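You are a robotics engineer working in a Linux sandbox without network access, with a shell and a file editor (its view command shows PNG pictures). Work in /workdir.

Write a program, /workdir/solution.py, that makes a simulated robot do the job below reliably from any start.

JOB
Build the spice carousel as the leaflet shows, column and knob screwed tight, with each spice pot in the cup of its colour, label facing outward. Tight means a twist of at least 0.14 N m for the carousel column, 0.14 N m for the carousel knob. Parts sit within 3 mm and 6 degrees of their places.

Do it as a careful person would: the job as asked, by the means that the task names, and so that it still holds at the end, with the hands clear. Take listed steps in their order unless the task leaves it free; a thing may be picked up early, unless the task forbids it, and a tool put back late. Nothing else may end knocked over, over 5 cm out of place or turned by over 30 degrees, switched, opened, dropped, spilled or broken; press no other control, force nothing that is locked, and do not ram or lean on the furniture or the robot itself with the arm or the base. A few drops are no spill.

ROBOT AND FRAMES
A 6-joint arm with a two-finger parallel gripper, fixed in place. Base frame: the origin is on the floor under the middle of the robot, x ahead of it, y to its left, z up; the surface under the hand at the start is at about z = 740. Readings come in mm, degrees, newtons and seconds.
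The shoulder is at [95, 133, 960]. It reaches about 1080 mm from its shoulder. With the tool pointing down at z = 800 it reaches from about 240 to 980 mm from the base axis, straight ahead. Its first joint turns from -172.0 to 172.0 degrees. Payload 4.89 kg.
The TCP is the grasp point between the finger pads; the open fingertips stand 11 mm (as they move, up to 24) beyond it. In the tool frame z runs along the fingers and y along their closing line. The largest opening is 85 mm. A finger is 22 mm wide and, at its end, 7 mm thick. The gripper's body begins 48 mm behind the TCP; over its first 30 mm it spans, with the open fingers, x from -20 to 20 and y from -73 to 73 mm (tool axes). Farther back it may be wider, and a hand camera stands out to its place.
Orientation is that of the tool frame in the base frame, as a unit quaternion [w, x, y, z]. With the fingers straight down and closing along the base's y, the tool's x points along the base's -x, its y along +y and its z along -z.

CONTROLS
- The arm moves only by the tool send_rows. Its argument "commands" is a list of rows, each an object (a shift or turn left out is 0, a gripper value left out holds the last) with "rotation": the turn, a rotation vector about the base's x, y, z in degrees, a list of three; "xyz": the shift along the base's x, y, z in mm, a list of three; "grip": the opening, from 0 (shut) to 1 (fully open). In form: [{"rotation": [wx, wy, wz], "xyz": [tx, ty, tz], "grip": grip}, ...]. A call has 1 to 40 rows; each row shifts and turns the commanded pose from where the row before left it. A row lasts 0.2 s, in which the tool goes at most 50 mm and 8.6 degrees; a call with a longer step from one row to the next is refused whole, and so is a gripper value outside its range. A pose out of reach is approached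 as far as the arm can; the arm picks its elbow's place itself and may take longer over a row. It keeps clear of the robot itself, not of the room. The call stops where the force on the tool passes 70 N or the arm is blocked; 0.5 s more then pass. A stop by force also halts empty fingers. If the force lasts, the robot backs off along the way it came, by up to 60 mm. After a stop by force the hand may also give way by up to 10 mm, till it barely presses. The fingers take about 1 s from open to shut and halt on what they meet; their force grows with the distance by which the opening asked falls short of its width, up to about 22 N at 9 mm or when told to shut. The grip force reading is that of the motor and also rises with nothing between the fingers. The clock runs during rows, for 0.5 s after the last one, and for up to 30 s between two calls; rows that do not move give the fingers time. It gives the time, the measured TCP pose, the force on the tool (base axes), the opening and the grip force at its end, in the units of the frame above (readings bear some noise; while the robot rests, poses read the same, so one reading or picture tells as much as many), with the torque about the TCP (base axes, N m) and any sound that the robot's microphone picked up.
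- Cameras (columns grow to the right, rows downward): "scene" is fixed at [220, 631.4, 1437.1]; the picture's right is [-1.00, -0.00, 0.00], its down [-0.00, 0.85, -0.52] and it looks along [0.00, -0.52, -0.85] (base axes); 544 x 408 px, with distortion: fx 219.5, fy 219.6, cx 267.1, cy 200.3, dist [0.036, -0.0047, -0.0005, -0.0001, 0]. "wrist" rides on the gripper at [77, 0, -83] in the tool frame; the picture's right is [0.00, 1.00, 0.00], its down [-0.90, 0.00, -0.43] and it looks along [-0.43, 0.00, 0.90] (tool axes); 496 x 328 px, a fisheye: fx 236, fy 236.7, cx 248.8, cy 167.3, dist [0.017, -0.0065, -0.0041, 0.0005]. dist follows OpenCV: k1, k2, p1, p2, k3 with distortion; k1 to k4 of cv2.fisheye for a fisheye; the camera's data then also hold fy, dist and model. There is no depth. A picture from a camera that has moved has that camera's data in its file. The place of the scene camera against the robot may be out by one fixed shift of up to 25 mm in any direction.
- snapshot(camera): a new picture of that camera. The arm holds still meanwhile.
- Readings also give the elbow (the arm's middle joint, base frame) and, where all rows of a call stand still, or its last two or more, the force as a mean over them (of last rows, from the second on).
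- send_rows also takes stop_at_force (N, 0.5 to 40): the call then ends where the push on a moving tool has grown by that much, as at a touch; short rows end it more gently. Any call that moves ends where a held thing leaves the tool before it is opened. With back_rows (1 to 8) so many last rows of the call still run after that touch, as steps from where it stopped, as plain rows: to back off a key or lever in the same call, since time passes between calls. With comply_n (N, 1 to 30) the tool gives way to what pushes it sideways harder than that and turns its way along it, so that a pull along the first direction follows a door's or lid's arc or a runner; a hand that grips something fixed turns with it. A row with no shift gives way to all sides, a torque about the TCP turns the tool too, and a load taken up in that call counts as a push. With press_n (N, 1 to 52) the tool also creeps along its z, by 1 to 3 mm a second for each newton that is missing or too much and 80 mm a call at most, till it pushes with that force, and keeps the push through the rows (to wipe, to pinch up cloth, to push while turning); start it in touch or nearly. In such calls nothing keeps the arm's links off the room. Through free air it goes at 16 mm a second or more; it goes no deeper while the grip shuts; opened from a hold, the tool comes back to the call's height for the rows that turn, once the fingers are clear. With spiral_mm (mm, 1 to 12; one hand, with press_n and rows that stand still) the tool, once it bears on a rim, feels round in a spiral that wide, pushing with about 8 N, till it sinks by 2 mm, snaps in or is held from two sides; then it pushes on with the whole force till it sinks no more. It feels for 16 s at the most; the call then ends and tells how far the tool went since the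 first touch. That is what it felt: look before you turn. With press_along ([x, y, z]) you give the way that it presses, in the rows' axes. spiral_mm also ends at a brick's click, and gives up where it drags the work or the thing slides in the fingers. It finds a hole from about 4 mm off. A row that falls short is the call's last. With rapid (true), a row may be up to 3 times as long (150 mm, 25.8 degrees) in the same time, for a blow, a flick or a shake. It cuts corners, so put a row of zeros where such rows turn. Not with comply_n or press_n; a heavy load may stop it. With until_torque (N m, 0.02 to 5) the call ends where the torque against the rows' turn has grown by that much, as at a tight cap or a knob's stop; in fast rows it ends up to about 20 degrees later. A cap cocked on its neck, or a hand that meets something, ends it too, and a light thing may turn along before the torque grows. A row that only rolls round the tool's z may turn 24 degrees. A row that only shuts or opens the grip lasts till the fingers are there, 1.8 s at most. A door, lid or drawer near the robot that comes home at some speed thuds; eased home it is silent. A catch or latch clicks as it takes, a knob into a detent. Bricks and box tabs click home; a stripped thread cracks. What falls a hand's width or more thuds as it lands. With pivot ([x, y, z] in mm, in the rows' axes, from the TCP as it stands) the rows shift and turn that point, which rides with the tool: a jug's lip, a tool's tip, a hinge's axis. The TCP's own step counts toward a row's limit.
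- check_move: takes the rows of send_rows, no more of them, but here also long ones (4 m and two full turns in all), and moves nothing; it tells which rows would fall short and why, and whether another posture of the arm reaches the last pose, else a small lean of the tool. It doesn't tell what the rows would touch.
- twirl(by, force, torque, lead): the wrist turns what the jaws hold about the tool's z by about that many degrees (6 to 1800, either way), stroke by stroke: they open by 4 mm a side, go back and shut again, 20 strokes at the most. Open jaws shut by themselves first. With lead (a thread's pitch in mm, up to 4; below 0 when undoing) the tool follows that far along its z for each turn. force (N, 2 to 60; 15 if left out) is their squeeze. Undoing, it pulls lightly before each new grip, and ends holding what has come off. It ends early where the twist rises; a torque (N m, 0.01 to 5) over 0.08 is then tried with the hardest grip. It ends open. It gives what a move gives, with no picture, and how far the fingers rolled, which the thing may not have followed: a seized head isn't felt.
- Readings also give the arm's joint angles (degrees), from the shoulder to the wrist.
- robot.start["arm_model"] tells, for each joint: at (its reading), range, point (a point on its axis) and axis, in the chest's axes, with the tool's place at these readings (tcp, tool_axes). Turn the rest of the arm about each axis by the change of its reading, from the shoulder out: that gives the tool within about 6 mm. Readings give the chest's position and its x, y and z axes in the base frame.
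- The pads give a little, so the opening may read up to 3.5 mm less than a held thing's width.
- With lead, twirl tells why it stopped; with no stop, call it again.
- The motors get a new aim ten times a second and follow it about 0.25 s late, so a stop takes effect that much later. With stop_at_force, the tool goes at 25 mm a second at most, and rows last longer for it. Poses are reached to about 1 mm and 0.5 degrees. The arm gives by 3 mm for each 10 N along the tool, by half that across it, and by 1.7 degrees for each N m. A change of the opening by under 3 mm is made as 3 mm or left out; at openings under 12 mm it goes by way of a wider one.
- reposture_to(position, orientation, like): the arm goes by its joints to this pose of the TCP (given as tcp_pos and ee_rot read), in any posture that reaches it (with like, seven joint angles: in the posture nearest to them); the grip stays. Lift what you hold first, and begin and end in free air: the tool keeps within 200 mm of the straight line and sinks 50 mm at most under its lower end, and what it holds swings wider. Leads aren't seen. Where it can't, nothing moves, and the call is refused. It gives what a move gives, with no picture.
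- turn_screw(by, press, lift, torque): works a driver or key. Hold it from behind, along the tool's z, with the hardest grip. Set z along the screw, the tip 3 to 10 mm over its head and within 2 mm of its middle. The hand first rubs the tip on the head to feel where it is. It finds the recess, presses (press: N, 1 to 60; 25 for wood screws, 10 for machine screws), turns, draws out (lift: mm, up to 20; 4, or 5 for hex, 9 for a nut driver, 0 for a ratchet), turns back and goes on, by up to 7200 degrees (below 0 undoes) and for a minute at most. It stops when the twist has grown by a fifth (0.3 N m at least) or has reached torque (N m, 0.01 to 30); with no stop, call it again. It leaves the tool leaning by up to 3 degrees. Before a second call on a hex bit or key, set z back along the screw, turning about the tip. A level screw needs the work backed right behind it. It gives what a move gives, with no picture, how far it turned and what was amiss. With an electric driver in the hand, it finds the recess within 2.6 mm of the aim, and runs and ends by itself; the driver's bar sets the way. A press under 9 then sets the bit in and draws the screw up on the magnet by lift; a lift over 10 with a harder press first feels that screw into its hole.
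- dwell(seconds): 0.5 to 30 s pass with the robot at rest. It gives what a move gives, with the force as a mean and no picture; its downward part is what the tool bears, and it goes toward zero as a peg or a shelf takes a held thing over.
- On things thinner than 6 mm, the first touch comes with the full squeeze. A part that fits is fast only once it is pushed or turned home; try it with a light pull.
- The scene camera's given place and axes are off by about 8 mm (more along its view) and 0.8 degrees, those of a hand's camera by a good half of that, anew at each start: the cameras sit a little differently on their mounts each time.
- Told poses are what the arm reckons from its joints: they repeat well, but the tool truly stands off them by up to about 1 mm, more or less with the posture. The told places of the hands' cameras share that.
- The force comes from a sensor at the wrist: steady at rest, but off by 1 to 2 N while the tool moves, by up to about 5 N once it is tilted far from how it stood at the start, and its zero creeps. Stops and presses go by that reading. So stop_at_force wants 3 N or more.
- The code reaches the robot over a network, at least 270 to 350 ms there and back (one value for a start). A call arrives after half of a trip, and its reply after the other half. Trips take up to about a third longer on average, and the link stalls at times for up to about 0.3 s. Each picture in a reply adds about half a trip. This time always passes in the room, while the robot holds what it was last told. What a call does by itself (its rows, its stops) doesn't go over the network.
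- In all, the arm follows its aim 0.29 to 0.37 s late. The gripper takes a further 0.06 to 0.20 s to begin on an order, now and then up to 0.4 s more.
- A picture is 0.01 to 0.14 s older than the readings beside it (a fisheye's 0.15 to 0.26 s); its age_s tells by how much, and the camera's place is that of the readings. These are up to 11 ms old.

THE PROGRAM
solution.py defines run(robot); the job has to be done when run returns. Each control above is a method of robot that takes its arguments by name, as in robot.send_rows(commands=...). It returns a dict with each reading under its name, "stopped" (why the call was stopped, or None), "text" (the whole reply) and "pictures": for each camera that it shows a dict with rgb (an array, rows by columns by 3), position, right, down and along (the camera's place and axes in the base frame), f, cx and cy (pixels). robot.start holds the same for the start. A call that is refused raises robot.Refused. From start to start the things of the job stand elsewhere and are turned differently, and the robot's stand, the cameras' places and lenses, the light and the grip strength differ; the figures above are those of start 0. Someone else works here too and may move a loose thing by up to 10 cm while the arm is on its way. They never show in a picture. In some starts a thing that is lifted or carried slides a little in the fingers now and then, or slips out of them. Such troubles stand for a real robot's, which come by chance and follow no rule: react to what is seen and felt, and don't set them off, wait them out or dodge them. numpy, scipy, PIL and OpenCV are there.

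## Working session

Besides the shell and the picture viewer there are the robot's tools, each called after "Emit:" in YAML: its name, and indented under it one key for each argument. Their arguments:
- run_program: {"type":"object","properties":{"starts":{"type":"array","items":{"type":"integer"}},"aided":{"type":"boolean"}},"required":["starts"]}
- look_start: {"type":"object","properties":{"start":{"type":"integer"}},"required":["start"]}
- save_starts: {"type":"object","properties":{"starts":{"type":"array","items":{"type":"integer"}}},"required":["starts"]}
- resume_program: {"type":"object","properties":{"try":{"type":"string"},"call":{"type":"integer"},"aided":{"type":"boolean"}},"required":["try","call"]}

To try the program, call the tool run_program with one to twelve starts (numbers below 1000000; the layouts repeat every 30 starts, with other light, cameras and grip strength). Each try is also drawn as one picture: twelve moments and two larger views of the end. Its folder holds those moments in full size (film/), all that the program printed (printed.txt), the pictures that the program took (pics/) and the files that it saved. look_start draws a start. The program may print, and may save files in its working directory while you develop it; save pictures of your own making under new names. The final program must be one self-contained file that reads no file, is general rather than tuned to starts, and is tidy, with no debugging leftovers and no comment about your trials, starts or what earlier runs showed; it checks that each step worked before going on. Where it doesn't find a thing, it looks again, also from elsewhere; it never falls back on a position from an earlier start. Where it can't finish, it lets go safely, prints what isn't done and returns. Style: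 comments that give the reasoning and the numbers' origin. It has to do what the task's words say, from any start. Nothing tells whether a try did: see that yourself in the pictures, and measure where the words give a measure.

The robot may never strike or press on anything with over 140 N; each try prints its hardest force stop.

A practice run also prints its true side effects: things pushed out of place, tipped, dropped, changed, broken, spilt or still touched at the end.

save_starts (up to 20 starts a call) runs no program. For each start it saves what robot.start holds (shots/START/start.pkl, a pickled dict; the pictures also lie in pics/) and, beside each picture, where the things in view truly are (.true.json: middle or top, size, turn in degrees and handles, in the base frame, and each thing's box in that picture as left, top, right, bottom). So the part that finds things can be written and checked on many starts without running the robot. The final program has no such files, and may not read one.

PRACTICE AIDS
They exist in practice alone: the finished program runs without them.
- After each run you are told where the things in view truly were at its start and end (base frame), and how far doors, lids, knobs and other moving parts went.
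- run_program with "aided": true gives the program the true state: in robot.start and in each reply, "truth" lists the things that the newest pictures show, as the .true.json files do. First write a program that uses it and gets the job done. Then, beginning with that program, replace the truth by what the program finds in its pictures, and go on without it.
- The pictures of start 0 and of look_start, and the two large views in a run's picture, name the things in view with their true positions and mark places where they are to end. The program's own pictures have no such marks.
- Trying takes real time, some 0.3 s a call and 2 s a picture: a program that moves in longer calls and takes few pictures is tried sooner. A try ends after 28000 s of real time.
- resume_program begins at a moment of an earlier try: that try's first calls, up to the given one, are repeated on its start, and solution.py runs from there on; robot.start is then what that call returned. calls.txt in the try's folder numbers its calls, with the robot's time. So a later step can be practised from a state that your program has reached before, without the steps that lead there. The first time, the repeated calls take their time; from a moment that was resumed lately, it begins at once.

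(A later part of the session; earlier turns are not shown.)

Emit:
run_program:
  starts: [34,35,36,37,38,39]
  aided: true

```text
start 34: the program ran to its end; ended at 121 s after 69 calls; force stops 0; side effects: none; picture: runs/014_start34/film.png
truly, at the start (base frame, mm): carousel base middle [491.0, 371.0, 773.0], turned -45.0 degrees; thrust bearing middle [233.0, 703.0, 744.0], turned 60.0 degrees; black carousel wheel middle [262.0, 417.0, 755.0], turned -67.0 degrees; chilli pot middle [334.0, 579.0, 777.0], turned 48.0 degrees; curry pot middle [803.0, 139.0, 777.0], turned 0.0 degrees; pepper pot middle [353.0, 251.0, 777.0], turned -128.0 degrees; salt pot middle [730.0, 98.0, 777.0], turned -97.0 degrees; thrust bearing middle [608.0, 318.0, 744.0], turned -5.0 degrees; white carousel wheel middle [529.0, 161.0, 755.0], turned -25.0 degrees; five spice pot middle [752.0, 259.0, 777.0], turned -127.0 degrees; garlic pot middle [100.0, 564.0, 777.0], turned -137.0 degrees; cumin pot middle [469.0, 549.0, 777.0], turned -137.0 degrees; ginger pot middle [692.0, -98.0, 777.0], turned 43.0 degrees; carousel column middle [650.0, 272.0, 801.0], turned -29.0 degrees; carousel knob middle [364.0, 695.0, 758.0], turned -137.0 degrees; leaflet middle [749.0, 467.0, 873.0], turned -47.0 degrees
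truly, at the end (base frame, mm): carousel base middle [491.0, 371.0, 773.0], turned -45.0 degrees; thrust bearing middle [233.0, 703.0, 744.0], turned 60.0 degrees; black carousel wheel middle [262.0, 417.0, 755.0], turned -67.0 degrees; chilli pot middle [334.0, 579.0, 777.0], turned 48.0 degrees; curry pot middle [803.0, 139.0, 777.0], turned 0.0 degrees; pepper pot middle [353.0, 251.0, 777.0], turned -128.0 degrees; salt pot middle [730.0, 98.0, 777.0], turned -97.0 degrees; thrust bearing middle [608.0, 318.0, 744.0], turned -5.0 degrees; white carousel wheel middle [529.0, 161.0, 755.0], turned -25.0 degrees; five spice pot middle [752.0, 259.0, 777.0], turned -127.0 degrees; garlic pot middle [100.0, 564.0, 777.0], turned -137.0 degrees; cumin pot middle [469.0, 549.0, 777.0], turned -137.0 degrees; carousel column middle [650.0, 272.0, 801.0], turned -29.0 degrees; carousel knob middle [364.0, 695.0, 758.0], turned -137.0 degrees
[-0.3  0.1  0.3] [0. 0. 0.] [27.0, 3.1]
[ 0.2 -0.4 -0.2] [0.1  0.12 0.1 ] [-5.9, -1.6]
[-0.4  0.2 -0.2] [-0.21 -0.09 -0.33] [29.3, -1.6]
[-0.4 -0.7 -0.2] [0.25 0.06 0.02] [64.0, -1.8]
[ 0.3 -0.6 -0.1] [0.17 0.19 0.03] [60.0, 38.7]
[ 0.7 -0.7  0.3] [-0.11 -0.04  0.03] [41.1, 28.1]
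[0.3 0.3 0.1] [ 0.11  0.04 -0.33] [20.3, 30.5]
[ 0.6 -0.5  0.2] [0.17 0.19 0.18] [4.8, 46.8]
[-0.4  0.4  0.4] [-0.11 -0.04  0.18] [-5.2, 22.1]
[0.1 0.9 0. ] [ 0.04 -0.11 -0.08] [12.4, 6.4]
[0.2 0.4 0.1] [-0.09  0.21 -0.23] [39.8, 3.7]
[-0.5  0.1 -0.3] [ 0.04 -0.11  0.13] [64.8, 15.4]
[1.  0.  0.2] [-0.12 -0.3   0.18] [26.2, 5.5]
[0.2 0.  0.6] [-0.11  0.04 -0.03] [27.1, 15.6]
[0.1 0.3 0.9] [ 0.04  0.11 -0.03] [27.1, 15.5]
[-0.2 -0.3  0.4] [ 0.04 -0.11  0.03] [27.1, 15.4]
[-0.1 -0.1  0.2] [-0.1   0.2   0.17] [19.0, 2.1]
[-0.1  0.   0.3] [0.11 0.04 0.03] [27.0, 14.8]
[-0.   0.4  0.5] [ 0.3  -0.12  0.18] [25.3, 8.4]
[ 0.3 -0.6  0.5] [-0.    0.   -0.26] [12.8, 24.9]
[ 0.4 -0.3  0.2] [ 0.02 -0.11 -0.15] [12.8, 27.0]
[-0.1 -0.6  0.1] [ 0.02 -0.11 -0.15] [12.8, 24.9]
[-0.6  0.9  0.5] [-0.26  0.02  0.13] [25.5, 8.6]
[-0.5 -0.1  0.4] [-0.25 -0.03 -0.3 ] [56.3, 39.4]
[-0.1  0.3  0.5] [0.1  0.06 0.11] [56.2, 44.0]
[-0.3 -0.1  0. ] [0.1  0.06 0.11] [56.2, 39.3]
[ 0.4 -0.1 -0.1] [0.06 0.15 0.03] [25.2, 8.6]
[ 0.3 -0.4 -0.4] [-0.12  0.44 -0.22] [17.9, 23.1]
[-0.1  0.5  0.2] [-0.16 -0.28 -0.11] [18.1, 29.3]
[-0.1  0.5 -0.1] [-0.    0.   -0.11] [18.0, 23.0]
[-0.1  0.7  0.4] [0.11 0.04 0.18] [25.3, 8.5]
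[-0.9 -0.1  0.1] [-0.18 -0.14 -0.14] [65.7, 34.6]
[-0.5  0.   0.1] [-0.18 -0.14 -0.14] [65.6, 39.7]
[ 0.3 -0.2  1. ] [ 0.2   0.3  -0.07] [65.4, 34.4]
[1.  0.1 0.4] [ 0.04 -0.11  0.13] [25.3, 8.5]
[0.4 0.6 0.2] [-0.13 -0.22  0.16] [52.7, 23.9]
[0.2 0.3 0. ] [ 0.16 -0.04  0.16] [52.6, 29.3]
[ 0.2 -0.5  0.6] [ 0.28 -0.23  0.16] [52.6, 23.6]
[0.5 0.2 1. ] [ 0.26 -0.02  0.13] [25.2, 8.5]
[0.5 0.6 0.1] [-0.02  0.23 -0.06] [-3.0, 28.6]
[0.1 0.8 0.2] [-0.02  0.23 -0.06] [-3.0, 33.5]
[0.5 0.5 0.2] [-0.11 -0.01 -0.06] [-3.0, 28.5]
[-0.1  0.8  0.1] [ 0.15 -0.06  0.18] [25.3, 8.5]
[ 0.2 -0.3  0.2] [0.04 0.16 0.11] [47.2, 1.1]
[ 0.3 -0.1  0.5] [0.04 0.16 0.01] [47.2, 7.9]
[ 0.  -0.3  0. ] [0.04 0.16 0.01] [47.2, 1.1]

start 35: the program ran to its end; ended at 122 s after 69 calls; force stops 0; side effects: none; picture: runs/014_start35/film.png
truly, at the start (base frame, mm): carousel base middle [385.0, 407.0, 773.0], turned -45.0 degrees; thrust bearing middle [222.0, 639.0, 744.0], turned -23.0 degrees; black carousel wheel middle [175.0, 444.0, 755.0], turned -65.0 degrees; chilli pot middle [76.0, 670.0, 777.0], turned 103.0 degrees; curry pot middle [649.0, 122.0, 777.0], turned -59.0 degrees; pepper pot middle [366.0, 578.0, 777.0], turned -51.0 degrees; salt pot middle [726.0, 34.0, 777.0], turned -4.0 degrees; thrust bearing middle [728.0, 180.0, 744.0], turned -43.0 degrees; white carousel wheel middle [423.0, 197.0, 755.0], turned -25.0 degrees; five spice pot middle [552.0, -20.0, 777.0], turned 60.0 degrees; garlic pot middle [12.0, 555.0, 777.0], turned -6.0 degrees; cumin pot middle [284.0, 677.0, 777.0], turned 55.0 degrees; ginger pot middle [661.0, -25.0, 777.0], turned -87.0 degrees; carousel column middle [537.0, 383.0, 801.0], turned -20.0 degrees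; carousel knob middle [283.0, 779.0, 758.0], turned 26.0 degrees
truly, at the end (base frame, mm): carousel base middle [385.0, 407.0, 773.0], turned -45.0 degrees; thrust bearing middle [222.0, 639.0, 744.0], turned -23.0 degrees; black carousel wheel middle [175.0, 444.0, 755.0], turned -65.0 degrees; chilli pot middle [76.0, 670.0, 777.0], turned 103.0 degrees; curry pot middle [649.0, 122.0, 777.0], turned -59.0 degrees; pepper pot middle [366.0, 578.0, 777.0], turned -51.0 degrees; salt pot middle [726.0, 34.0, 777.0], turned -4.0 degrees; thrust bearing middle [728.0, 180.0, 744.0], turned -43.0 degrees; white carousel wheel middle [423.0, 197.0, 755.0], turned -25.0 degrees; five spice pot middle [552.0, -20.0, 777.0], turned 60.0 degrees; garlic pot middle [12.0, 555.0, 777.0], turned -6.0 degrees; cumin pot middle [284.0, 677.0, 777.0], turned 55.0 degrees; ginger pot middle [661.0, -25.0, 777.0], turned -87.0 degrees; carousel column middle [537.0, 383.0, 801.0], turned -20.0 degrees; carousel knob middle [283.0, 779.0, 758.0], turned 26.0 degrees; leaflet middle [556.0, 588.0, 873.0], turned -46.0 degrees
[-0.3  0.1 -0.3] [0. 0. 0.] [-13.3, 1.8]
[ 0.  -0.1 -0.4] [-0.11 -0.01 -0.13] [-5.9, -1.6]
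[-0.3 -0.1 -0.1] [-0.04  0.11  0.13] [29.1, -1.6]
[ 0.4 -0.7  0. ] [-0.06  0.25 -0.07] [64.0, -1.6]
[-0.4 -0.9 -0.5] [ 0.09 -0.21  0.03] [68.6, 39.6]
[ 0.6 -0.3  0.2] [-0.12 -0.3   0.13] [49.8, 24.0]
[ 0.2 -0.1 -0.6] [ 0.26 -0.02  0.18] [26.7, 20.8]
[ 0.1  0.1 -0.5] [ 0.06  0.15 -0.23] [8.5, 30.6]
[ 0.  -0.1 -0.3] [0.11 0.04 0.28] [-2.6, 8.7]
[-0.1  0.1  0. ] [ 0.15 -0.06 -0.23] [19.8, -3.7]
[-0.1  0.  -0.1] [-0.13  0.32  0.03] [51.4, 0.8]
[-0.4 -0.3 -0.5] [-0.19  0.17 -0.23] [75.3, 18.5]
[ 0.3 -0.8 -0.1] [ 0.04 -0.11  0.03] [35.9, -1.2]
[-0.1 -0.6  0.3] [-0.36  0.03  0.23] [36.5, 9.6]
[-0.1 -0.4  0.2] [ 0.21 -0.09 -0.03] [36.4, 9.4]
[ 0.  -0.3  0.5] [-0.    0.   -0.08] [36.5, 9.5]
[ 0.2 -0.6  0.2] [ 0.23 -0.18 -0.01] [31.8, -4.3]
[-0.3 -0.3  0.3] [-0.04  0.11  0.03] [36.5, 8.7]
[ 0.2 -0.7  0.6] [-0.    0.    0.03] [35.5, 2.1]
[ 0.5 -0.5 -0.1] [0.07 0.15 0.24] [26.0, 20.3]
[ 0.7 -0.4  0.3] [0.11 0.04 0.24] [26.0, 22.6]
[-0.5  0.4  0.3] [ 0.11  0.04 -0.23] [26.1, 20.2]
[ 0.5 -0.8  0.2] [-0.    0.   -0.08] [35.4, 2.1]
[0.2 0.1 0.6] [-0.09 -0.07 -0.13] [64.5, 47.5]
[-0.2  0.6  0.1] [-0.09 -0.07 -0.13] [64.6, 51.2]
[-0.2  0.6  0.1] [-0.    0.   -0.13] [64.6, 47.5]
[ 0.1 -0.1 -0.2] [ 0.09 -0.21  0.18] [35.6, 2.1]
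[ 0.2 -1.   0.3] [-0.23 -0.03  0.21] [3.9, 30.3]
[0.  0.3 0.2] [-0.21 -0.14  0.32] [4.0, 35.9]
[ 0.3 -0.5 -0.1] [ 0.34  0.05 -0.26] [3.8, 30.3]
[0.2 0.5 0.1] [ 0.04 -0.11 -0.23] [35.5, 2.2]
[ 0.5 -0.2 -0.3] [-0.23  0.11  0.01] [64.0, 26.3]
[ 0.7  0.2 -0.3] [-0.14  0.18 -0.15] [64.0, 32.3]
[ 0.5 -0.2  0. ] [-0.14  0.18 -0.15] [64.0, 26.2]
[-0.  -0.1 -0.5] [-0.17 -0.19  0.03] [35.7, 2.2]
[-0.1  0.6 -0.1] [-0.   -0.16  0.15] [77.1, 27.6]
[ 0.1  0.7 -0.4] [ 0.08 -0.08  0.07] [77.1, 32.7]
[ 0.6 -0.3  0.1] [ 0.08 -0.08  0.07] [77.1, 27.5]
[-0.3 -0.   0.4] [ 0.04 -0.11  0.13] [35.6, 2.1]
[0.3 0.8 0.3] [ 0.11  0.   -0.06] [-8.6, 27.2]
[ 0.4  0.8 -0.2] [ 0.11  0.   -0.06] [-8.6, 32.3]
[-0.2  0.7  0.2] [ 0.11  0.   -0.06] [-8.6, 27.1]
[-0.4  0.1  0.1] [-0.19  0.17  0.18] [35.6, 2.3]
[-0.5  0.1  0.3] [-0.    0.    0.14] [58.5, 0.4]
[0.1 0.3 0.2] [-0.07  0.09 -0.02] [58.5, 7.3]
[0.  0.  0.3] [-0.    0.   -0.02] [58.5, 0.4]

start 36: the program ran to its end; ended at 122 s after 70 calls; force stops 0; side effects: none; picture: runs/014_start36/film.png
truly, at the start (base frame, mm): carousel base middle [456.0, 477.0, 773.0], turned -45.0 degrees; thrust bearing middle [113.0, 719.0, 744.0], turned -46.0 degrees; black carousel wheel middle [238.0, 539.0, 755.0], turned -53.0 degrees; chilli pot middle [351.0, 705.0, 777.0], turned -55.0 degrees; curry pot middle [840.0, 105.0, 777.0], turned 81.0 degrees; pepper pot middle [434.0, 635.0, 777.0], turned -7.0 degrees; salt pot middle [606.0, 67.0, 777.0], turned 136.0 degrees; thrust bearing middle [673.0, 139.0, 744.0], turned -126.0 degrees; white carousel wheel middle [508.0, 262.0, 755.0], turned -32.0 degrees; five spice pot middle [733.0, 333.0, 777.0], turned 66.0 degrees; garlic pot middle [34.0, 782.0, 777.0],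 turned -139.0 degrees; cumin pot middle [-10.0, 674.0, 777.0], turned -10.0 degrees; ginger pot middle [656.0, 464.0, 777.0], turned 149.0 degrees; carousel column middle [571.0, 411.0, 801.0], turned -47.0 degrees; carousel knob middle [274.0, 808.0, 758.0], turned -149.0 degrees
truly, at the end (base frame, mm): carousel base middle [456.0, 477.0, 773.0], turned -45.0 degrees; thrust bearing middle [113.0, 719.0, 744.0], turned -46.0 degrees; black carousel wheel middle [238.0, 539.0, 755.0], turned -53.0 degrees; chilli pot middle [351.0, 705.0, 777.0], turned -55.0 degrees; pepper pot middle [434.0, 635.0, 777.0], turned -7.0 degrees; salt pot middle [606.0, 67.0, 777.0], turned 136.0 degrees; white carousel wheel middle [508.0, 262.0, 755.0], turned -32.0 degrees; five spice pot middle [733.0, 333.0, 777.0], turned 66.0 degrees; garlic pot middle [34.0, 782.0, 777.0], turned -139.0 degrees; cumin pot middle [-10.0, 674.0, 777.0], turned -10.0 degrees; ginger pot middle [656.0, 464.0, 777.0], turned 149.0 degrees; carousel column middle [571.0, 411.0, 801.0], turned -47.0 degrees; carousel knob middle [274.0, 808.0, 758.0], turned -149.0 degrees; leaflet middle [570.0, 746.0, 873.0], turned -41.0 degrees
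[-0.1  0.3 -0.4] [0. 0. 0.] [-19.7, -14.2]
[ 0.2  0.  -0.5] [ 0.1   0.12 -0.24] [-5.9, -1.5]
[-0.2 -0.5 -0.1] [-0.17 -0.19  0.03] [29.2, -1.6]
[ 0.2 -0.2 -0.3] [ 0.16 -0.01  0.02] [64.1, -1.6]
[ 0.9 -0.1  0.3] [-0.15  0.06  0.03] [65.5, 55.5]
[ 0.4 -0.3  0.3] [-0.11 -0.04  0.03] [49.0, 39.0]
[0.3 0.1 0.6] [-0.11 -0.04  0.03] [29.2, 35.7]
[ 0.2 -0.2 -0.1] [ 0.41 -0.08  0.03] [12.6, 46.5]
[-0.2  0.6  0.1] [ 0.19 -0.17  0.03] [4.2, 20.2]
[-0.2  0.6  0.1] [-0.04  0.11 -0.33] [24.2, 10.1]
[-0.4  0.3  0.2] [-0.11 -0.04  0.18] [50.4, 13.5]
[-0.5 -0.2  0.3] [ 0.19 -0.17  0.13] [71.2, 29.1]
[ 0.9 -0.3 -0.1] [0.17 0.19 0.03] [37.3, 12.5]
[ 0.3 -0.1  0.9] [-0.06  0.15  0.08] [37.8, 21.9]
[ 0.4  0.2 -0.1] [-0.26 -0.02 -0.03] [37.9, 22.0]
[0.4 0.2 0. ] [-0.17 -0.19  0.03] [37.9, 21.9]
[-0.1 -0.1  0.6] [0.11 0.04 0.07] [34.8, 9.2]
[ 0.2  0.3 -0.2] [-0.04  0.11  0.03] [37.9, 21.3]
[-0.1 -0.6  0.1] [-0.    0.    0.03] [37.1, 15.0]
[0.4 0.2 0.2] [-0.07 -0.15 -0.02] [27.1, 25.7]
[ 0.1  0.1 -0.3] [-0.07 -0.15 -0.02] [27.1, 27.9]
[ 0.   0.3 -0.4] [-0.07 -0.15 -0.02] [27.1, 25.7]
[-0.5 -0.  -0.3] [-0.    0.   -0.23] [37.2, 15.0]
[-0.6 -0.2 -0.3] [-0.25 -0.05 -0.28] [66.0, 52.2]
[-0.1 -0.2 -0.2] [-0.    0.    0.29] [65.9, 55.2]
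[ 0.  -0.1 -0.2] [-0.02 -0.16  0.29] [65.9, 52.0]
[-0.2 -0.1 -0.2] [ 0.02  0.26 -0.23] [37.1, 15.1]
[ 0.  -0.7  0.2] [ 0.34  0.04 -0.03] [0.3, 22.3]
[-0.2 -0.2 -0.3] [ 0.34  0.04 -0.03] [0.3, 28.8]
[-0.4  0.1 -0.1] [-0.24  0.09 -0.03] [0.5, 22.3]
[-0.   0.6 -0.2] [ 0.04 -0.11  0.03] [37.3, 15.1]
[-1.1 -0.3  0.1] [ 0.16 -0.01  0.08] [75.1, 34.1]
[ 0.5  0.2 -0.3] [-0.  0.  0.] [75.0, 39.3]
[ 0.1 -0.3 -0.1] [ 0.16 -0.01  0.  ] [75.1, 34.1]
[ 0.2 -0.1  0. ] [-0.04  0.11 -0.08] [37.2, 15.1]
[-0.1 -0.2  0.1] [ 0.03 -0.25 -0.16] [57.5, 39.8]
[ 0.1  0.1 -0.2] [-0.03 -0.16  0.  ] [57.5, 43.9]
[0.2 0.2 0.1] [ 0.06 -0.1   0.  ] [57.5, 39.9]
[-0.2 -0.  -0.1] [-0.04  0.11  0.18] [37.2, 15.1]
[-0.9 -0.7 -0.4] [ 0.34  0.14 -0.23] [-7.3, 12.5]
[-0.6  0.4  0.4] [-0.34 -0.14  0.34] [-7.0, 19.1]
[-0.3  0.3 -0.2] [-0.34 -0.14  0.34] [-7.0, 12.5]
[-0.2  0.2 -0.2] [-0.11 -0.04 -0.23] [37.2, 15.1]
[ 0.6  0.3 -0.2] [ 0.03  0.16 -0.02] [58.0, 14.8]
[ 0.4  0.4 -0.3] [ 0.03  0.16 -0.02] [58.0, 20.3]
[0.2 0.  0.3] [ 0.03  0.16 -0.02] [58.0, 14.7]

start 37: the program ran to its end; ended at 118 s after 68 calls; force stops 0; side effects: none; picture: runs/014_start37/film.png
truly, at the start (base frame, mm): carousel base middle [421.0, 371.0, 773.0], turned -45.0 degrees; thrust bearing middle [137.0, 665.0, 744.0], turned -83.0 degrees; black carousel wheel middle [210.0, 420.0, 755.0], turned -64.0 degrees; chilli pot middle [207.0, 732.0, 777.0], turned -42.0 degrees; curry pot middle [714.0, -1.0, 777.0], turned -63.0 degrees; pepper pot middle [-30.0, 601.0, 777.0], turned -162.0 degrees; salt pot middle [760.0, 126.0, 777.0], turned -39.0 degrees; thrust bearing middle [612.0, -17.0, 744.0], turned -50.0 degrees; white carousel wheel middle [458.0, 161.0, 755.0], turned -25.0 degrees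; five spice pot middle [666.0, 259.0, 777.0], turned 52.0 degrees; garlic pot middle [283.0, 595.0, 777.0], turned 68.0 degrees; cumin pot middle [65.0, 543.0, 777.0], turned -61.0 degrees; ginger pot middle [664.0, 75.0, 777.0], turned -33.0 degrees; carousel column middle [562.0, 301.0, 801.0], turned -44.0 degrees; carousel knob middle [383.0, 511.0, 758.0], turned -130.0 degrees; leaflet middle [602.0, 547.0, 873.0], turned -51.0 degrees
truly, at the end (base frame, mm): carousel base middle [421.0, 371.0, 773.0], turned -45.0 degrees; thrust bearing middle [137.0, 665.0, 744.0], turned -83.0 degrees; black carousel wheel middle [210.0, 420.0, 755.0], turned -64.0 degrees; chilli pot middle [207.0, 732.0, 777.0], turned -42.0 degrees; curry pot middle [714.0, -1.0, 777.0], turned -63.0 degrees; pepper pot middle [-30.0, 601.0, 777.0], turned -162.0 degrees; salt pot middle [760.0, 126.0, 777.0], turned -39.0 degrees; thrust bearing middle [612.0, -17.0, 744.0], turned -50.0 degrees; white carousel wheel middle [458.0, 161.0, 755.0], turned -25.0 degrees; five spice pot middle [666.0, 259.0, 777.0], turned 52.0 degrees; garlic pot middle [283.0, 595.0, 777.0], turned 68.0 degrees; cumin pot middle [65.0, 543.0, 777.0], turned -61.0 degrees; ginger pot middle [664.0, 75.0, 777.0], turned -33.0 degrees; carousel column middle [562.0, 301.0, 801.0], turned -44.0 degrees; carousel knob middle [383.0, 511.0, 758.0], turned -130.0 degrees; leaflet middle [602.0, 547.0, 873.0], turned -51.0 degrees
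[0.1 0.2 0.1] [0. 0. 0.] [20.9, 12.5]
[-1.  -0.4 -0.2] [ 0.01 -0.11 -0.02] [-6.0, -1.8]
[-0.3  0.6 -0.3] [-0.    0.    0.03] [29.2, -1.6]
[ 0.6  0.  -0.1] [-0.15  0.18  0.02] [64.1, -1.5]
[ 0.  -0.2 -0.5] [-0.06 -0.15  0.13] [65.0, 35.3]
[ 0.4 -0.8 -0.5] [ 0.19 -0.17  0.18] [45.2, 22.1]
[ 0.5 -0.4 -0.1] [ 0.15 -0.06 -0.33] [22.5, 21.8]
[ 0.  -0.5 -0.4] [-0.09  0.21  0.03] [5.3, 34.4]
[ 0.1 -0.3 -0.3] [0.11 0.04 0.13] [-6.0, 12.7]
[ 0.   0.1 -0.6] [-0.21 -0.09  0.03] [14.3, -2.1]
[ 0.3 -0.3 -0.6] [ 0.04 -0.11  0.03] [45.3, -1.7]
[-0.  -0.5  0.1] [-0.09  0.21  0.03] [70.9, 13.9]
[0.2 0.  0.1] [-0.21 -0.09 -0.08] [30.0, -1.5]
[-0.1 -0.8  0.1] [0.09 0.21 0.23] [30.6, 9.1]
[-0.3 -0.7  0.1] [-0.15 -0.06 -0.39] [30.9, 9.1]
[-0.4 -0.6  0. ] [-0.09  0.21 -0.08] [30.7, 9.1]
[-0.1 -1.   0.3] [ 0.33 -0.02  0.35] [22.8, -5.6]
[-0.6 -0.7  0. ] [-0.11 -0.04  0.18] [30.8, 8.3]
[-0.2  0.2  0. ] [ 0.04 -0.11  0.18] [29.3, 1.6]
[-0.3 -0.6  0.1] [ 0.17 -0.19 -0.35] [17.6, 16.8]
[ 0.3 -0.6 -0.1] [ 0.11  0.03 -0.21] [17.6, 19.4]
[-0.3  0.   0.5] [ 0.11  0.03 -0.21] [17.7, 16.9]
[-0.6  0.5  0. ] [-0.21 -0.09  0.13] [29.4, 1.7]
[-0.2  0.   0.4] [-0.11  0.2  -0.06] [44.9, 19.4]
[0.  0.2 0.1] [-0.11  0.2  -0.06] [44.9, 26.2]
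[0.1 0.1 0.3] [-0.11  0.2  -0.06] [44.9, 19.4]
[-0.2 -0.   0.1] [-0.    0.   -0.08] [29.3, 1.7]
[ 0.4 -0.3  0.4] [-0.11  0.    0.16] [-15.8, 12.8]
[0.2 0.1 0.2] [-0.11  0.    0.16] [-15.8, 20.4]
[0.  0.1 0.4] [-0.12 -0.11  0.16] [-15.8, 12.7]
[-0.6  0.4  0.3] [ 0.06  0.15 -0.23] [29.2, 1.7]
[ 0.3  0.  -0.4] [ 0.08 -0.09  0.12] [71.8, 27.4]
[ 0.7 -0.3  0.4] [ 0.16 -0.01  0.12] [71.8, 33.2]
[0.7 0.1 0.3] [ 0.16 -0.01  0.12] [71.8, 27.4]
[-0.2  0.2 -0.5] [ 0.11  0.04 -0.23] [29.2, 1.7]
[-0.7  0.3  0.2] [-0.06  0.25 -0.09] [68.3, 37.7]
[-0.4  0.2  0.2] [ 0.02  0.16 -0.09] [68.3, 41.8]
[-0.3 -0.1  0.5] [-0.03 -0.32 -0.09] [68.4, 37.6]
[ 0.3 -0.3 -0.1] [ 0.04 -0.11  0.03] [29.2, 1.7]
[ 0.2 -0.4 -0.1] [-0.14  0.33  0.24] [-0.6, 33.0]
[-0.3  0.4  0.1] [ 0.04 -0.46  0.24] [-0.7, 37.3]
[-0.3 -0.1  0.3] [-0.14  0.33 -0.33] [-0.6, 32.9]
[0.2 0.4 0.1] [ 0.13 -0.32  0.03] [29.2, 1.6]
[0.8 0.  0.6] [ 0.19  0.13 -0.3 ] [52.7, -1.5]
[ 0.4  0.  -0.1] [ 0.19  0.13 -0.3 ] [52.7, 5.6]
[ 0.  -0.3  0.1] [-0.12 -0.23  0.28] [52.9, -1.4]

start 38: the program ran to its end; ended at 123 s after 72 calls; force stops 0; side effects: none; picture: runs/014_start38/film.png
truly, at the start (base frame, mm): carousel base middle [491.0, 442.0, 773.0], turned -45.0 degrees; thrust bearing middle [500.0, 707.0, 744.0], turned 138.0 degrees; black carousel wheel middle [277.0, 542.0, 755.0], turned -43.0 degrees; chilli pot middle [98.0, 693.0, 777.0], turned 29.0 degrees; curry pot middle [690.0, 122.0, 777.0], turned -14.0 degrees; pepper pot middle [141.0, 621.0, 777.0], turned -62.0 degrees; salt pot middle [729.0, 269.0, 777.0], turned -49.0 degrees; thrust bearing middle [778.0, 160.0, 744.0], turned -118.0 degrees; white carousel wheel middle [543.0, 224.0, 755.0], turned -29.0 degrees;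 five spice pot middle [609.0, 51.0, 777.0], turned 22.0 degrees; garlic pot middle [429.0, 763.0, 777.0], turned 179.0 degrees; cumin pot middle [158.0, 746.0, 777.0], turned -30.0 degrees; ginger pot middle [847.0, 272.0, 777.0], turned -47.0 degrees; carousel column middle [632.0, 412.0, 801.0], turned -45.0 degrees; carousel knob middle [448.0, 565.0, 758.0], turned -67.0 degrees
truly, at the end (base frame, mm): carousel base middle [491.0, 442.0, 773.0], turned -45.0 degrees; thrust bearing middle [500.0, 707.0, 744.0], turned 138.0 degrees; black carousel wheel middle [277.0, 542.0, 755.0], turned -43.0 degrees; chilli pot middle [98.0, 693.0, 777.0], turned 29.0 degrees; pepper pot middle [141.0, 621.0, 777.0], turned -62.0 degrees; salt pot middle [729.0, 269.0, 777.0], turned -49.0 degrees; thrust bearing middle [778.0, 160.0, 744.0], turned -118.0 degrees; white carousel wheel middle [543.0, 224.0, 755.0], turned -29.0 degrees; garlic pot middle [429.0, 763.0, 777.0], turned 179.0 degrees; cumin pot middle [158.0, 746.0, 777.0], turned -30.0 degrees; ginger pot middle [847.0, 272.0, 777.0], turned -47.0 degrees; carousel column middle [632.0, 412.0, 801.0], turned -45.0 degrees; carousel knob middle [448.0, 565.0, 758.0], turned -67.0 degrees
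[-0.2  0.   0.2] [0. 0. 0.] [58.4, 4.7]
[ 0.  -0.8  0. ] [-0.    0.    0.03] [50.0, 2.5]
[ 0.  -0.4 -0.2] [-0.18 -0.15  0.1 ] [64.2, -1.6]
[-0.6 -0.1 -0.3] [0.12 0.3  0.03] [29.0, -1.6]
[ 0.2  0.  -0.5] [-0.24  0.09 -0.02] [-5.7, -1.5]
[-0.1  0.4  0. ] [-0.17 -0.19 -0.23] [9.9, 51.6]
[-0.4  0.8 -0.1] [ 0.26 -0.02  0.03] [25.5, 36.5]
[0.  0.1 0.2] [ 0.19 -0.17  0.03] [45.3, 36.9]
[ 0.2 -0.1 -0.2] [-0.11 -0.04  0.03] [62.6, 53.9]
[-0.5 -0.9 -0.1] [-0.    0.    0.03] [67.3, 24.9]
[ 0.2 -0.1  0.2] [0.27 0.24 0.03] [45.2, 11.5]
[ 0.3 -0.   0.2] [0.17 0.19 0.13] [19.4, 11.1]
[-0.2 -0.3 -0.1] [-0.19  0.17 -0.23] [1.0, 23.9]
[-0.3  0.9  0.5] [-0.06 -0.15  0.13] [32.7, 12.1]
[-0.5  0.4  0.2] [-0.15 -0.06 -0.03] [33.3, 21.6]
[-0.6  0.4  0.3] [ 0.09  0.21 -0.13] [33.2, 21.6]
[-0.6  0.3  0.2] [ 0.19 -0.17  0.03] [33.2, 21.5]
[-0.7  0.2  0.8] [-0.11 -0.07  0.17] [28.4, 8.6]
[ 0.   0.5 -0.2] [-0.    0.   -0.08] [33.2, 21.0]
[-0.1 -0.5 -0.2] [ 0.15 -0.06 -0.08] [32.1, 14.6]
[0.2 0.  0. ] [-0.04  0.11 -0.02] [24.8, 32.0]
[ 0.   0.  -0.1] [-0.04  0.11 -0.02] [24.8, 33.9]
[-0.2  0.   0.3] [-0.04  0.11 -0.02] [24.8, 32.0]
[-0.2 -0.1  0.2] [ 0.11  0.04 -0.23] [32.1, 14.7]
[-0.1  0.3 -0.5] [-0.11  0.2  -0.08] [44.3, 29.6]
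[0.2 0.5 0.4] [-0.01  0.26 -0.08] [44.2, 35.3]
[0.  0.4 0.1] [ 0.01 -0.26  0.02] [44.3, 29.5]
[-0.1 -0.2  0.2] [-0.04  0.11  0.03] [32.1, 14.7]
[-0.3 -0.6 -0.4] [0.09 0.24 0.07] [2.0, 36.2]
[-0.7 -0.4  0.1] [-0.01  0.11  0.18] [2.0, 41.1]
[-1.   0.4  0.2] [ 0.03 -0.23  0.18] [2.1, 35.9]
[-0.1  0.5 -0.1] [0.06 0.15 0.13] [32.1, 14.7]
[-0.5  0.2 -0.1] [-0.31  0.09 -0.11] [48.9, 51.6]
[-0.3  0.5  0.5] [ 0.21 -0.14 -0.21] [48.9, 54.5]
[ 0.1 -0.3  0.2] [ 0.21 -0.14 -0.21] [48.8, 51.1]
[-0.  -0.4 -0.2] [ 0.04 -0.11  0.03] [32.1, 14.7]
[ 0.  -0.3  0.1] [ 0.16 -0.17 -0.35] [75.7, 30.5]
[ 0.1  0.  -0.5] [-0.   -0.16  0.14] [75.7, 35.4]
[ 0.1 -0.3  0.9] [ 0.08 -0.08  0.14] [75.7, 30.5]
[0.2 0.1 0.2] [-0.13  0.32  0.18] [32.1, 14.8]
[ 0.  -0.5  0.2] [ 0.09  0.13 -0.12] [11.1, 34.2]
[-0.1 -0.2  0.1] [ 0.09  0.13 -0.12] [11.1, 38.7]
[ 0.  -0.2  0.1] [ 0.09  0.13 -0.12] [11.1, 34.2]
[-0.7  0.4  0.2] [ 0.19 -0.17  0.03] [32.2, 14.6]
[-0.2  0.1  0.3] [ 0.09  0.06 -0.36] [54.9, 16.7]
[0.4 0.1 0.1] [ 0.03 -0.25  0.06] [55.0, 22.1]
[-0.6 -0.2  0.9] [ 0.03 -0.25  0.06] [55.0, 16.6]

start 39: the program ran to its end; ended at 127 s after 72 calls; force stops 0; side effects: none; picture: runs/014_start39/film.png
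truly, at the start (base frame, mm): carousel base middle [481.0, 307.0, 773.0], turned -43.0 degrees; thrust bearing middle [70.0, 619.0, 744.0], turned -73.0 degrees; black carousel wheel middle [224.0, 346.0, 755.0], turned -133.0 degrees; chilli pot middle [147.0, 555.0, 777.0], turned -79.0 degrees; curry pot middle [758.0, 135.0, 777.0], turned -115.0 degrees; pepper pot middle [392.0, 563.0, 777.0], turned -67.0 degrees; salt pot middle [725.0, -17.0, 777.0], turned -131.0 degrees; thrust bearing middle [365.0, 246.0, 744.0], turned 82.0 degrees; white carousel wheel middle [538.0, 50.0, 755.0], turned -37.0 degrees; five spice pot middle [869.0, -58.0, 777.0], turned 102.0 degrees; garlic pot middle [264.0, 545.0, 777.0], turned -122.0 degrees; cumin pot middle [116.0, 457.0, 777.0], turned -51.0 degrees; ginger pot middle [682.0, -113.0, 777.0], turned -115.0 degrees; carousel column middle [613.0, 266.0, 801.0], turned -34.0 degrees; carousel knob middle [395.0, 475.0, 758.0], turned -64.0 degrees; leaflet middle [711.0, 423.0, 873.0], turned -49.0 degrees
truly, at the end (base frame, mm): carousel base middle [481.0, 307.0, 773.0], turned -43.0 degrees; thrust bearing middle [70.0, 619.0, 744.0], turned -73.0 degrees; black carousel wheel middle [224.0, 346.0, 755.0], turned -133.0 degrees; chilli pot middle [147.0, 555.0, 777.0], turned -79.0 degrees; curry pot middle [758.0, 135.0, 777.0], turned -115.0 degrees; pepper pot middle [392.0, 563.0, 777.0], turned -67.0 degrees; salt pot middle [725.0, -17.0, 777.0], turned -131.0 degrees; thrust bearing middle [365.0, 246.0, 744.0], turned 82.0 degrees; white carousel wheel middle [538.0, 50.0, 755.0], turned -37.0 degrees; five spice pot middle [869.0, -58.0, 777.0], turned 102.0 degrees; garlic pot middle [264.0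, 545.0, 777.0], turned -122.0 degrees; cumin pot middle [116.0, 457.0, 777.0], turned -51.0 degrees; ginger pot middle [682.0, -113.0, 777.0], turned -115.0 degrees; carousel column middle [613.0, 266.0, 801.0], turned -34.0 degrees; carousel knob middle [395.0, 475.0, 758.0], turned -64.0 degrees
[-0.2 -0.2 -0.1] [0. 0. 0.] [32.5, -1.1]
[-0.4 -0.2  0. ] [-0.19  0.17  0.03] [50.0, 2.6]
[ 0.1  0.  -0.3] [ 0.16 -0.01  0.02] [64.0, -1.7]
[-0.2  0.3  0. ] [0.11 0.04 0.03] [29.1, -1.7]
[ 0.1 -0.5 -0.1] [-0.    0.   -0.02] [-6.0, -1.6]
[0.1 0.5 0.2] [ 0.04 -0.11 -0.23] [0.3, 41.8]
[-0.8  0.5  0.3] [0.11 0.04 0.28] [15.5, 24.5]
[-0.3 -0.1  0.3] [-0.11 -0.04 -0.23] [37.4, 20.1]
[-0.4 -0.3  0.5] [-0.11 -0.04  0.18] [58.3, 28.7]
[-0.3 -0.5  0.1] [-0.    0.    0.28] [62.8, 6.6]
[-0.   0.2  0.1] [ 0.04 -0.11  0.18] [34.4, -4.6]
[-0.1 -0.8  0.2] [ 0.04 -0.11 -0.23] [5.3, 1.4]
[-0.1 -0.4  0.3] [0.08 0.41 0.03] [-11.1, 20.4]
[-0.4  0.8  0.6] [ 0.19 -0.17 -0.08] [19.8, -1.2]
[-0.4  0.3  0.6] [ 0.03  0.36 -0.03] [21.1, 9.6]
[-0.2  0.5  0.7] [-0.36  0.03 -0.03] [21.4, 9.6]
[-0.2  0.   1. ] [ 0.02  0.26 -0.18] [21.2, 9.6]
[-0.3  0.5  0.6] [-0.23  0.05 -0.14] [9.4, -5.3]
[-0.2 -0.3 -0.3] [0.11 0.04 0.28] [21.1, 8.8]
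[ 0.7  0.5 -0.6] [ 0.11  0.04 -0.23] [18.6, 2.4]
[-0.2  0.2 -0.5] [ 0.05 -0.22  0.19] [13.1, 20.4]
[-0.1  0.6  0.1] [ 0.11  0.03 -0.28] [13.1, 22.8]
[ 0.4 -0.4  0.2] [ 0.11  0.03 -0.28] [13.0, 20.5]
[-0.1 -0.5 -0.3] [-0.32 -0.13  0.03] [18.8, 2.2]
[0.  0.4 0. ] [-0.05  0.1  -0.04] [41.5, 16.5]
[-0.2  0.1  0.1] [ 0.1   0.05 -0.14] [41.4, 23.6]
[-0.4 -0.6  0.5] [ 0.1   0.05 -0.14] [41.4, 16.3]
[-0.   0.6  0.2] [-0.09  0.21  0.28] [18.7, 2.4]
[0.2 0.2 0.4] [-0.    0.    0.01] [18.9, -9.5]
[ 0.3  0.4 -0.3] [-0.04  0.11  0.01] [18.9, 1.1]
[ 0.2  0.3 -0.1] [-0.    0.    0.01] [18.9, -9.5]
[ 0.9 -0.1  0.3] [0.21 0.09 0.03] [18.5, 2.3]
[-0.2 -0.4 -0.6] [ 0.08 -0.24 -0.05] [76.7, 21.1]
[ 0.3 -0.1  0.2] [ 0.08 -0.24 -0.05] [76.7, 27.7]
[ 0.2 -0.1  0.2] [-0.08 -0.08 -0.05] [76.6, 21.2]
[ 0.6  0.1 -0.1] [ 0.19 -0.17  0.03] [18.6, 2.3]
[-0.1 -0.4 -0.3] [-0.15  0.17 -0.17] [67.2, 14.0]
[ 0.2 -0.2  0.2] [0.09 0.07 0.31] [67.2, 20.4]
[ 0.2 -0.2  0.2] [0.09 0.07 0.31] [67.2, 14.0]
[0.8 0.2 0. ] [-0.15  0.06 -0.08] [18.7, 2.4]
[ 0.2 -0.2  0.2] [ 0.11 -0.12 -0.25] [-13.1, 26.9]
[-0.5  0.6 -0.3] [-0.   -0.11 -0.25] [-13.1, 32.0]
[0.3 0.  0.4] [-0.11  0.12  0.2 ] [-13.0, 27.0]
[0.2 0.5 0.1] [-0.15  0.06 -0.08] [18.8, 2.4]
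[ 0.4  0.8 -0.1] [-0.    0.   -0.06] [44.2, -10.9]
[0.7 0.3 0.2] [-0.    0.   -0.12] [44.1, -3.1]
[ 0.4 -0.1  0.1] [-0.    0.   -0.12] [44.1, -11.0]
```

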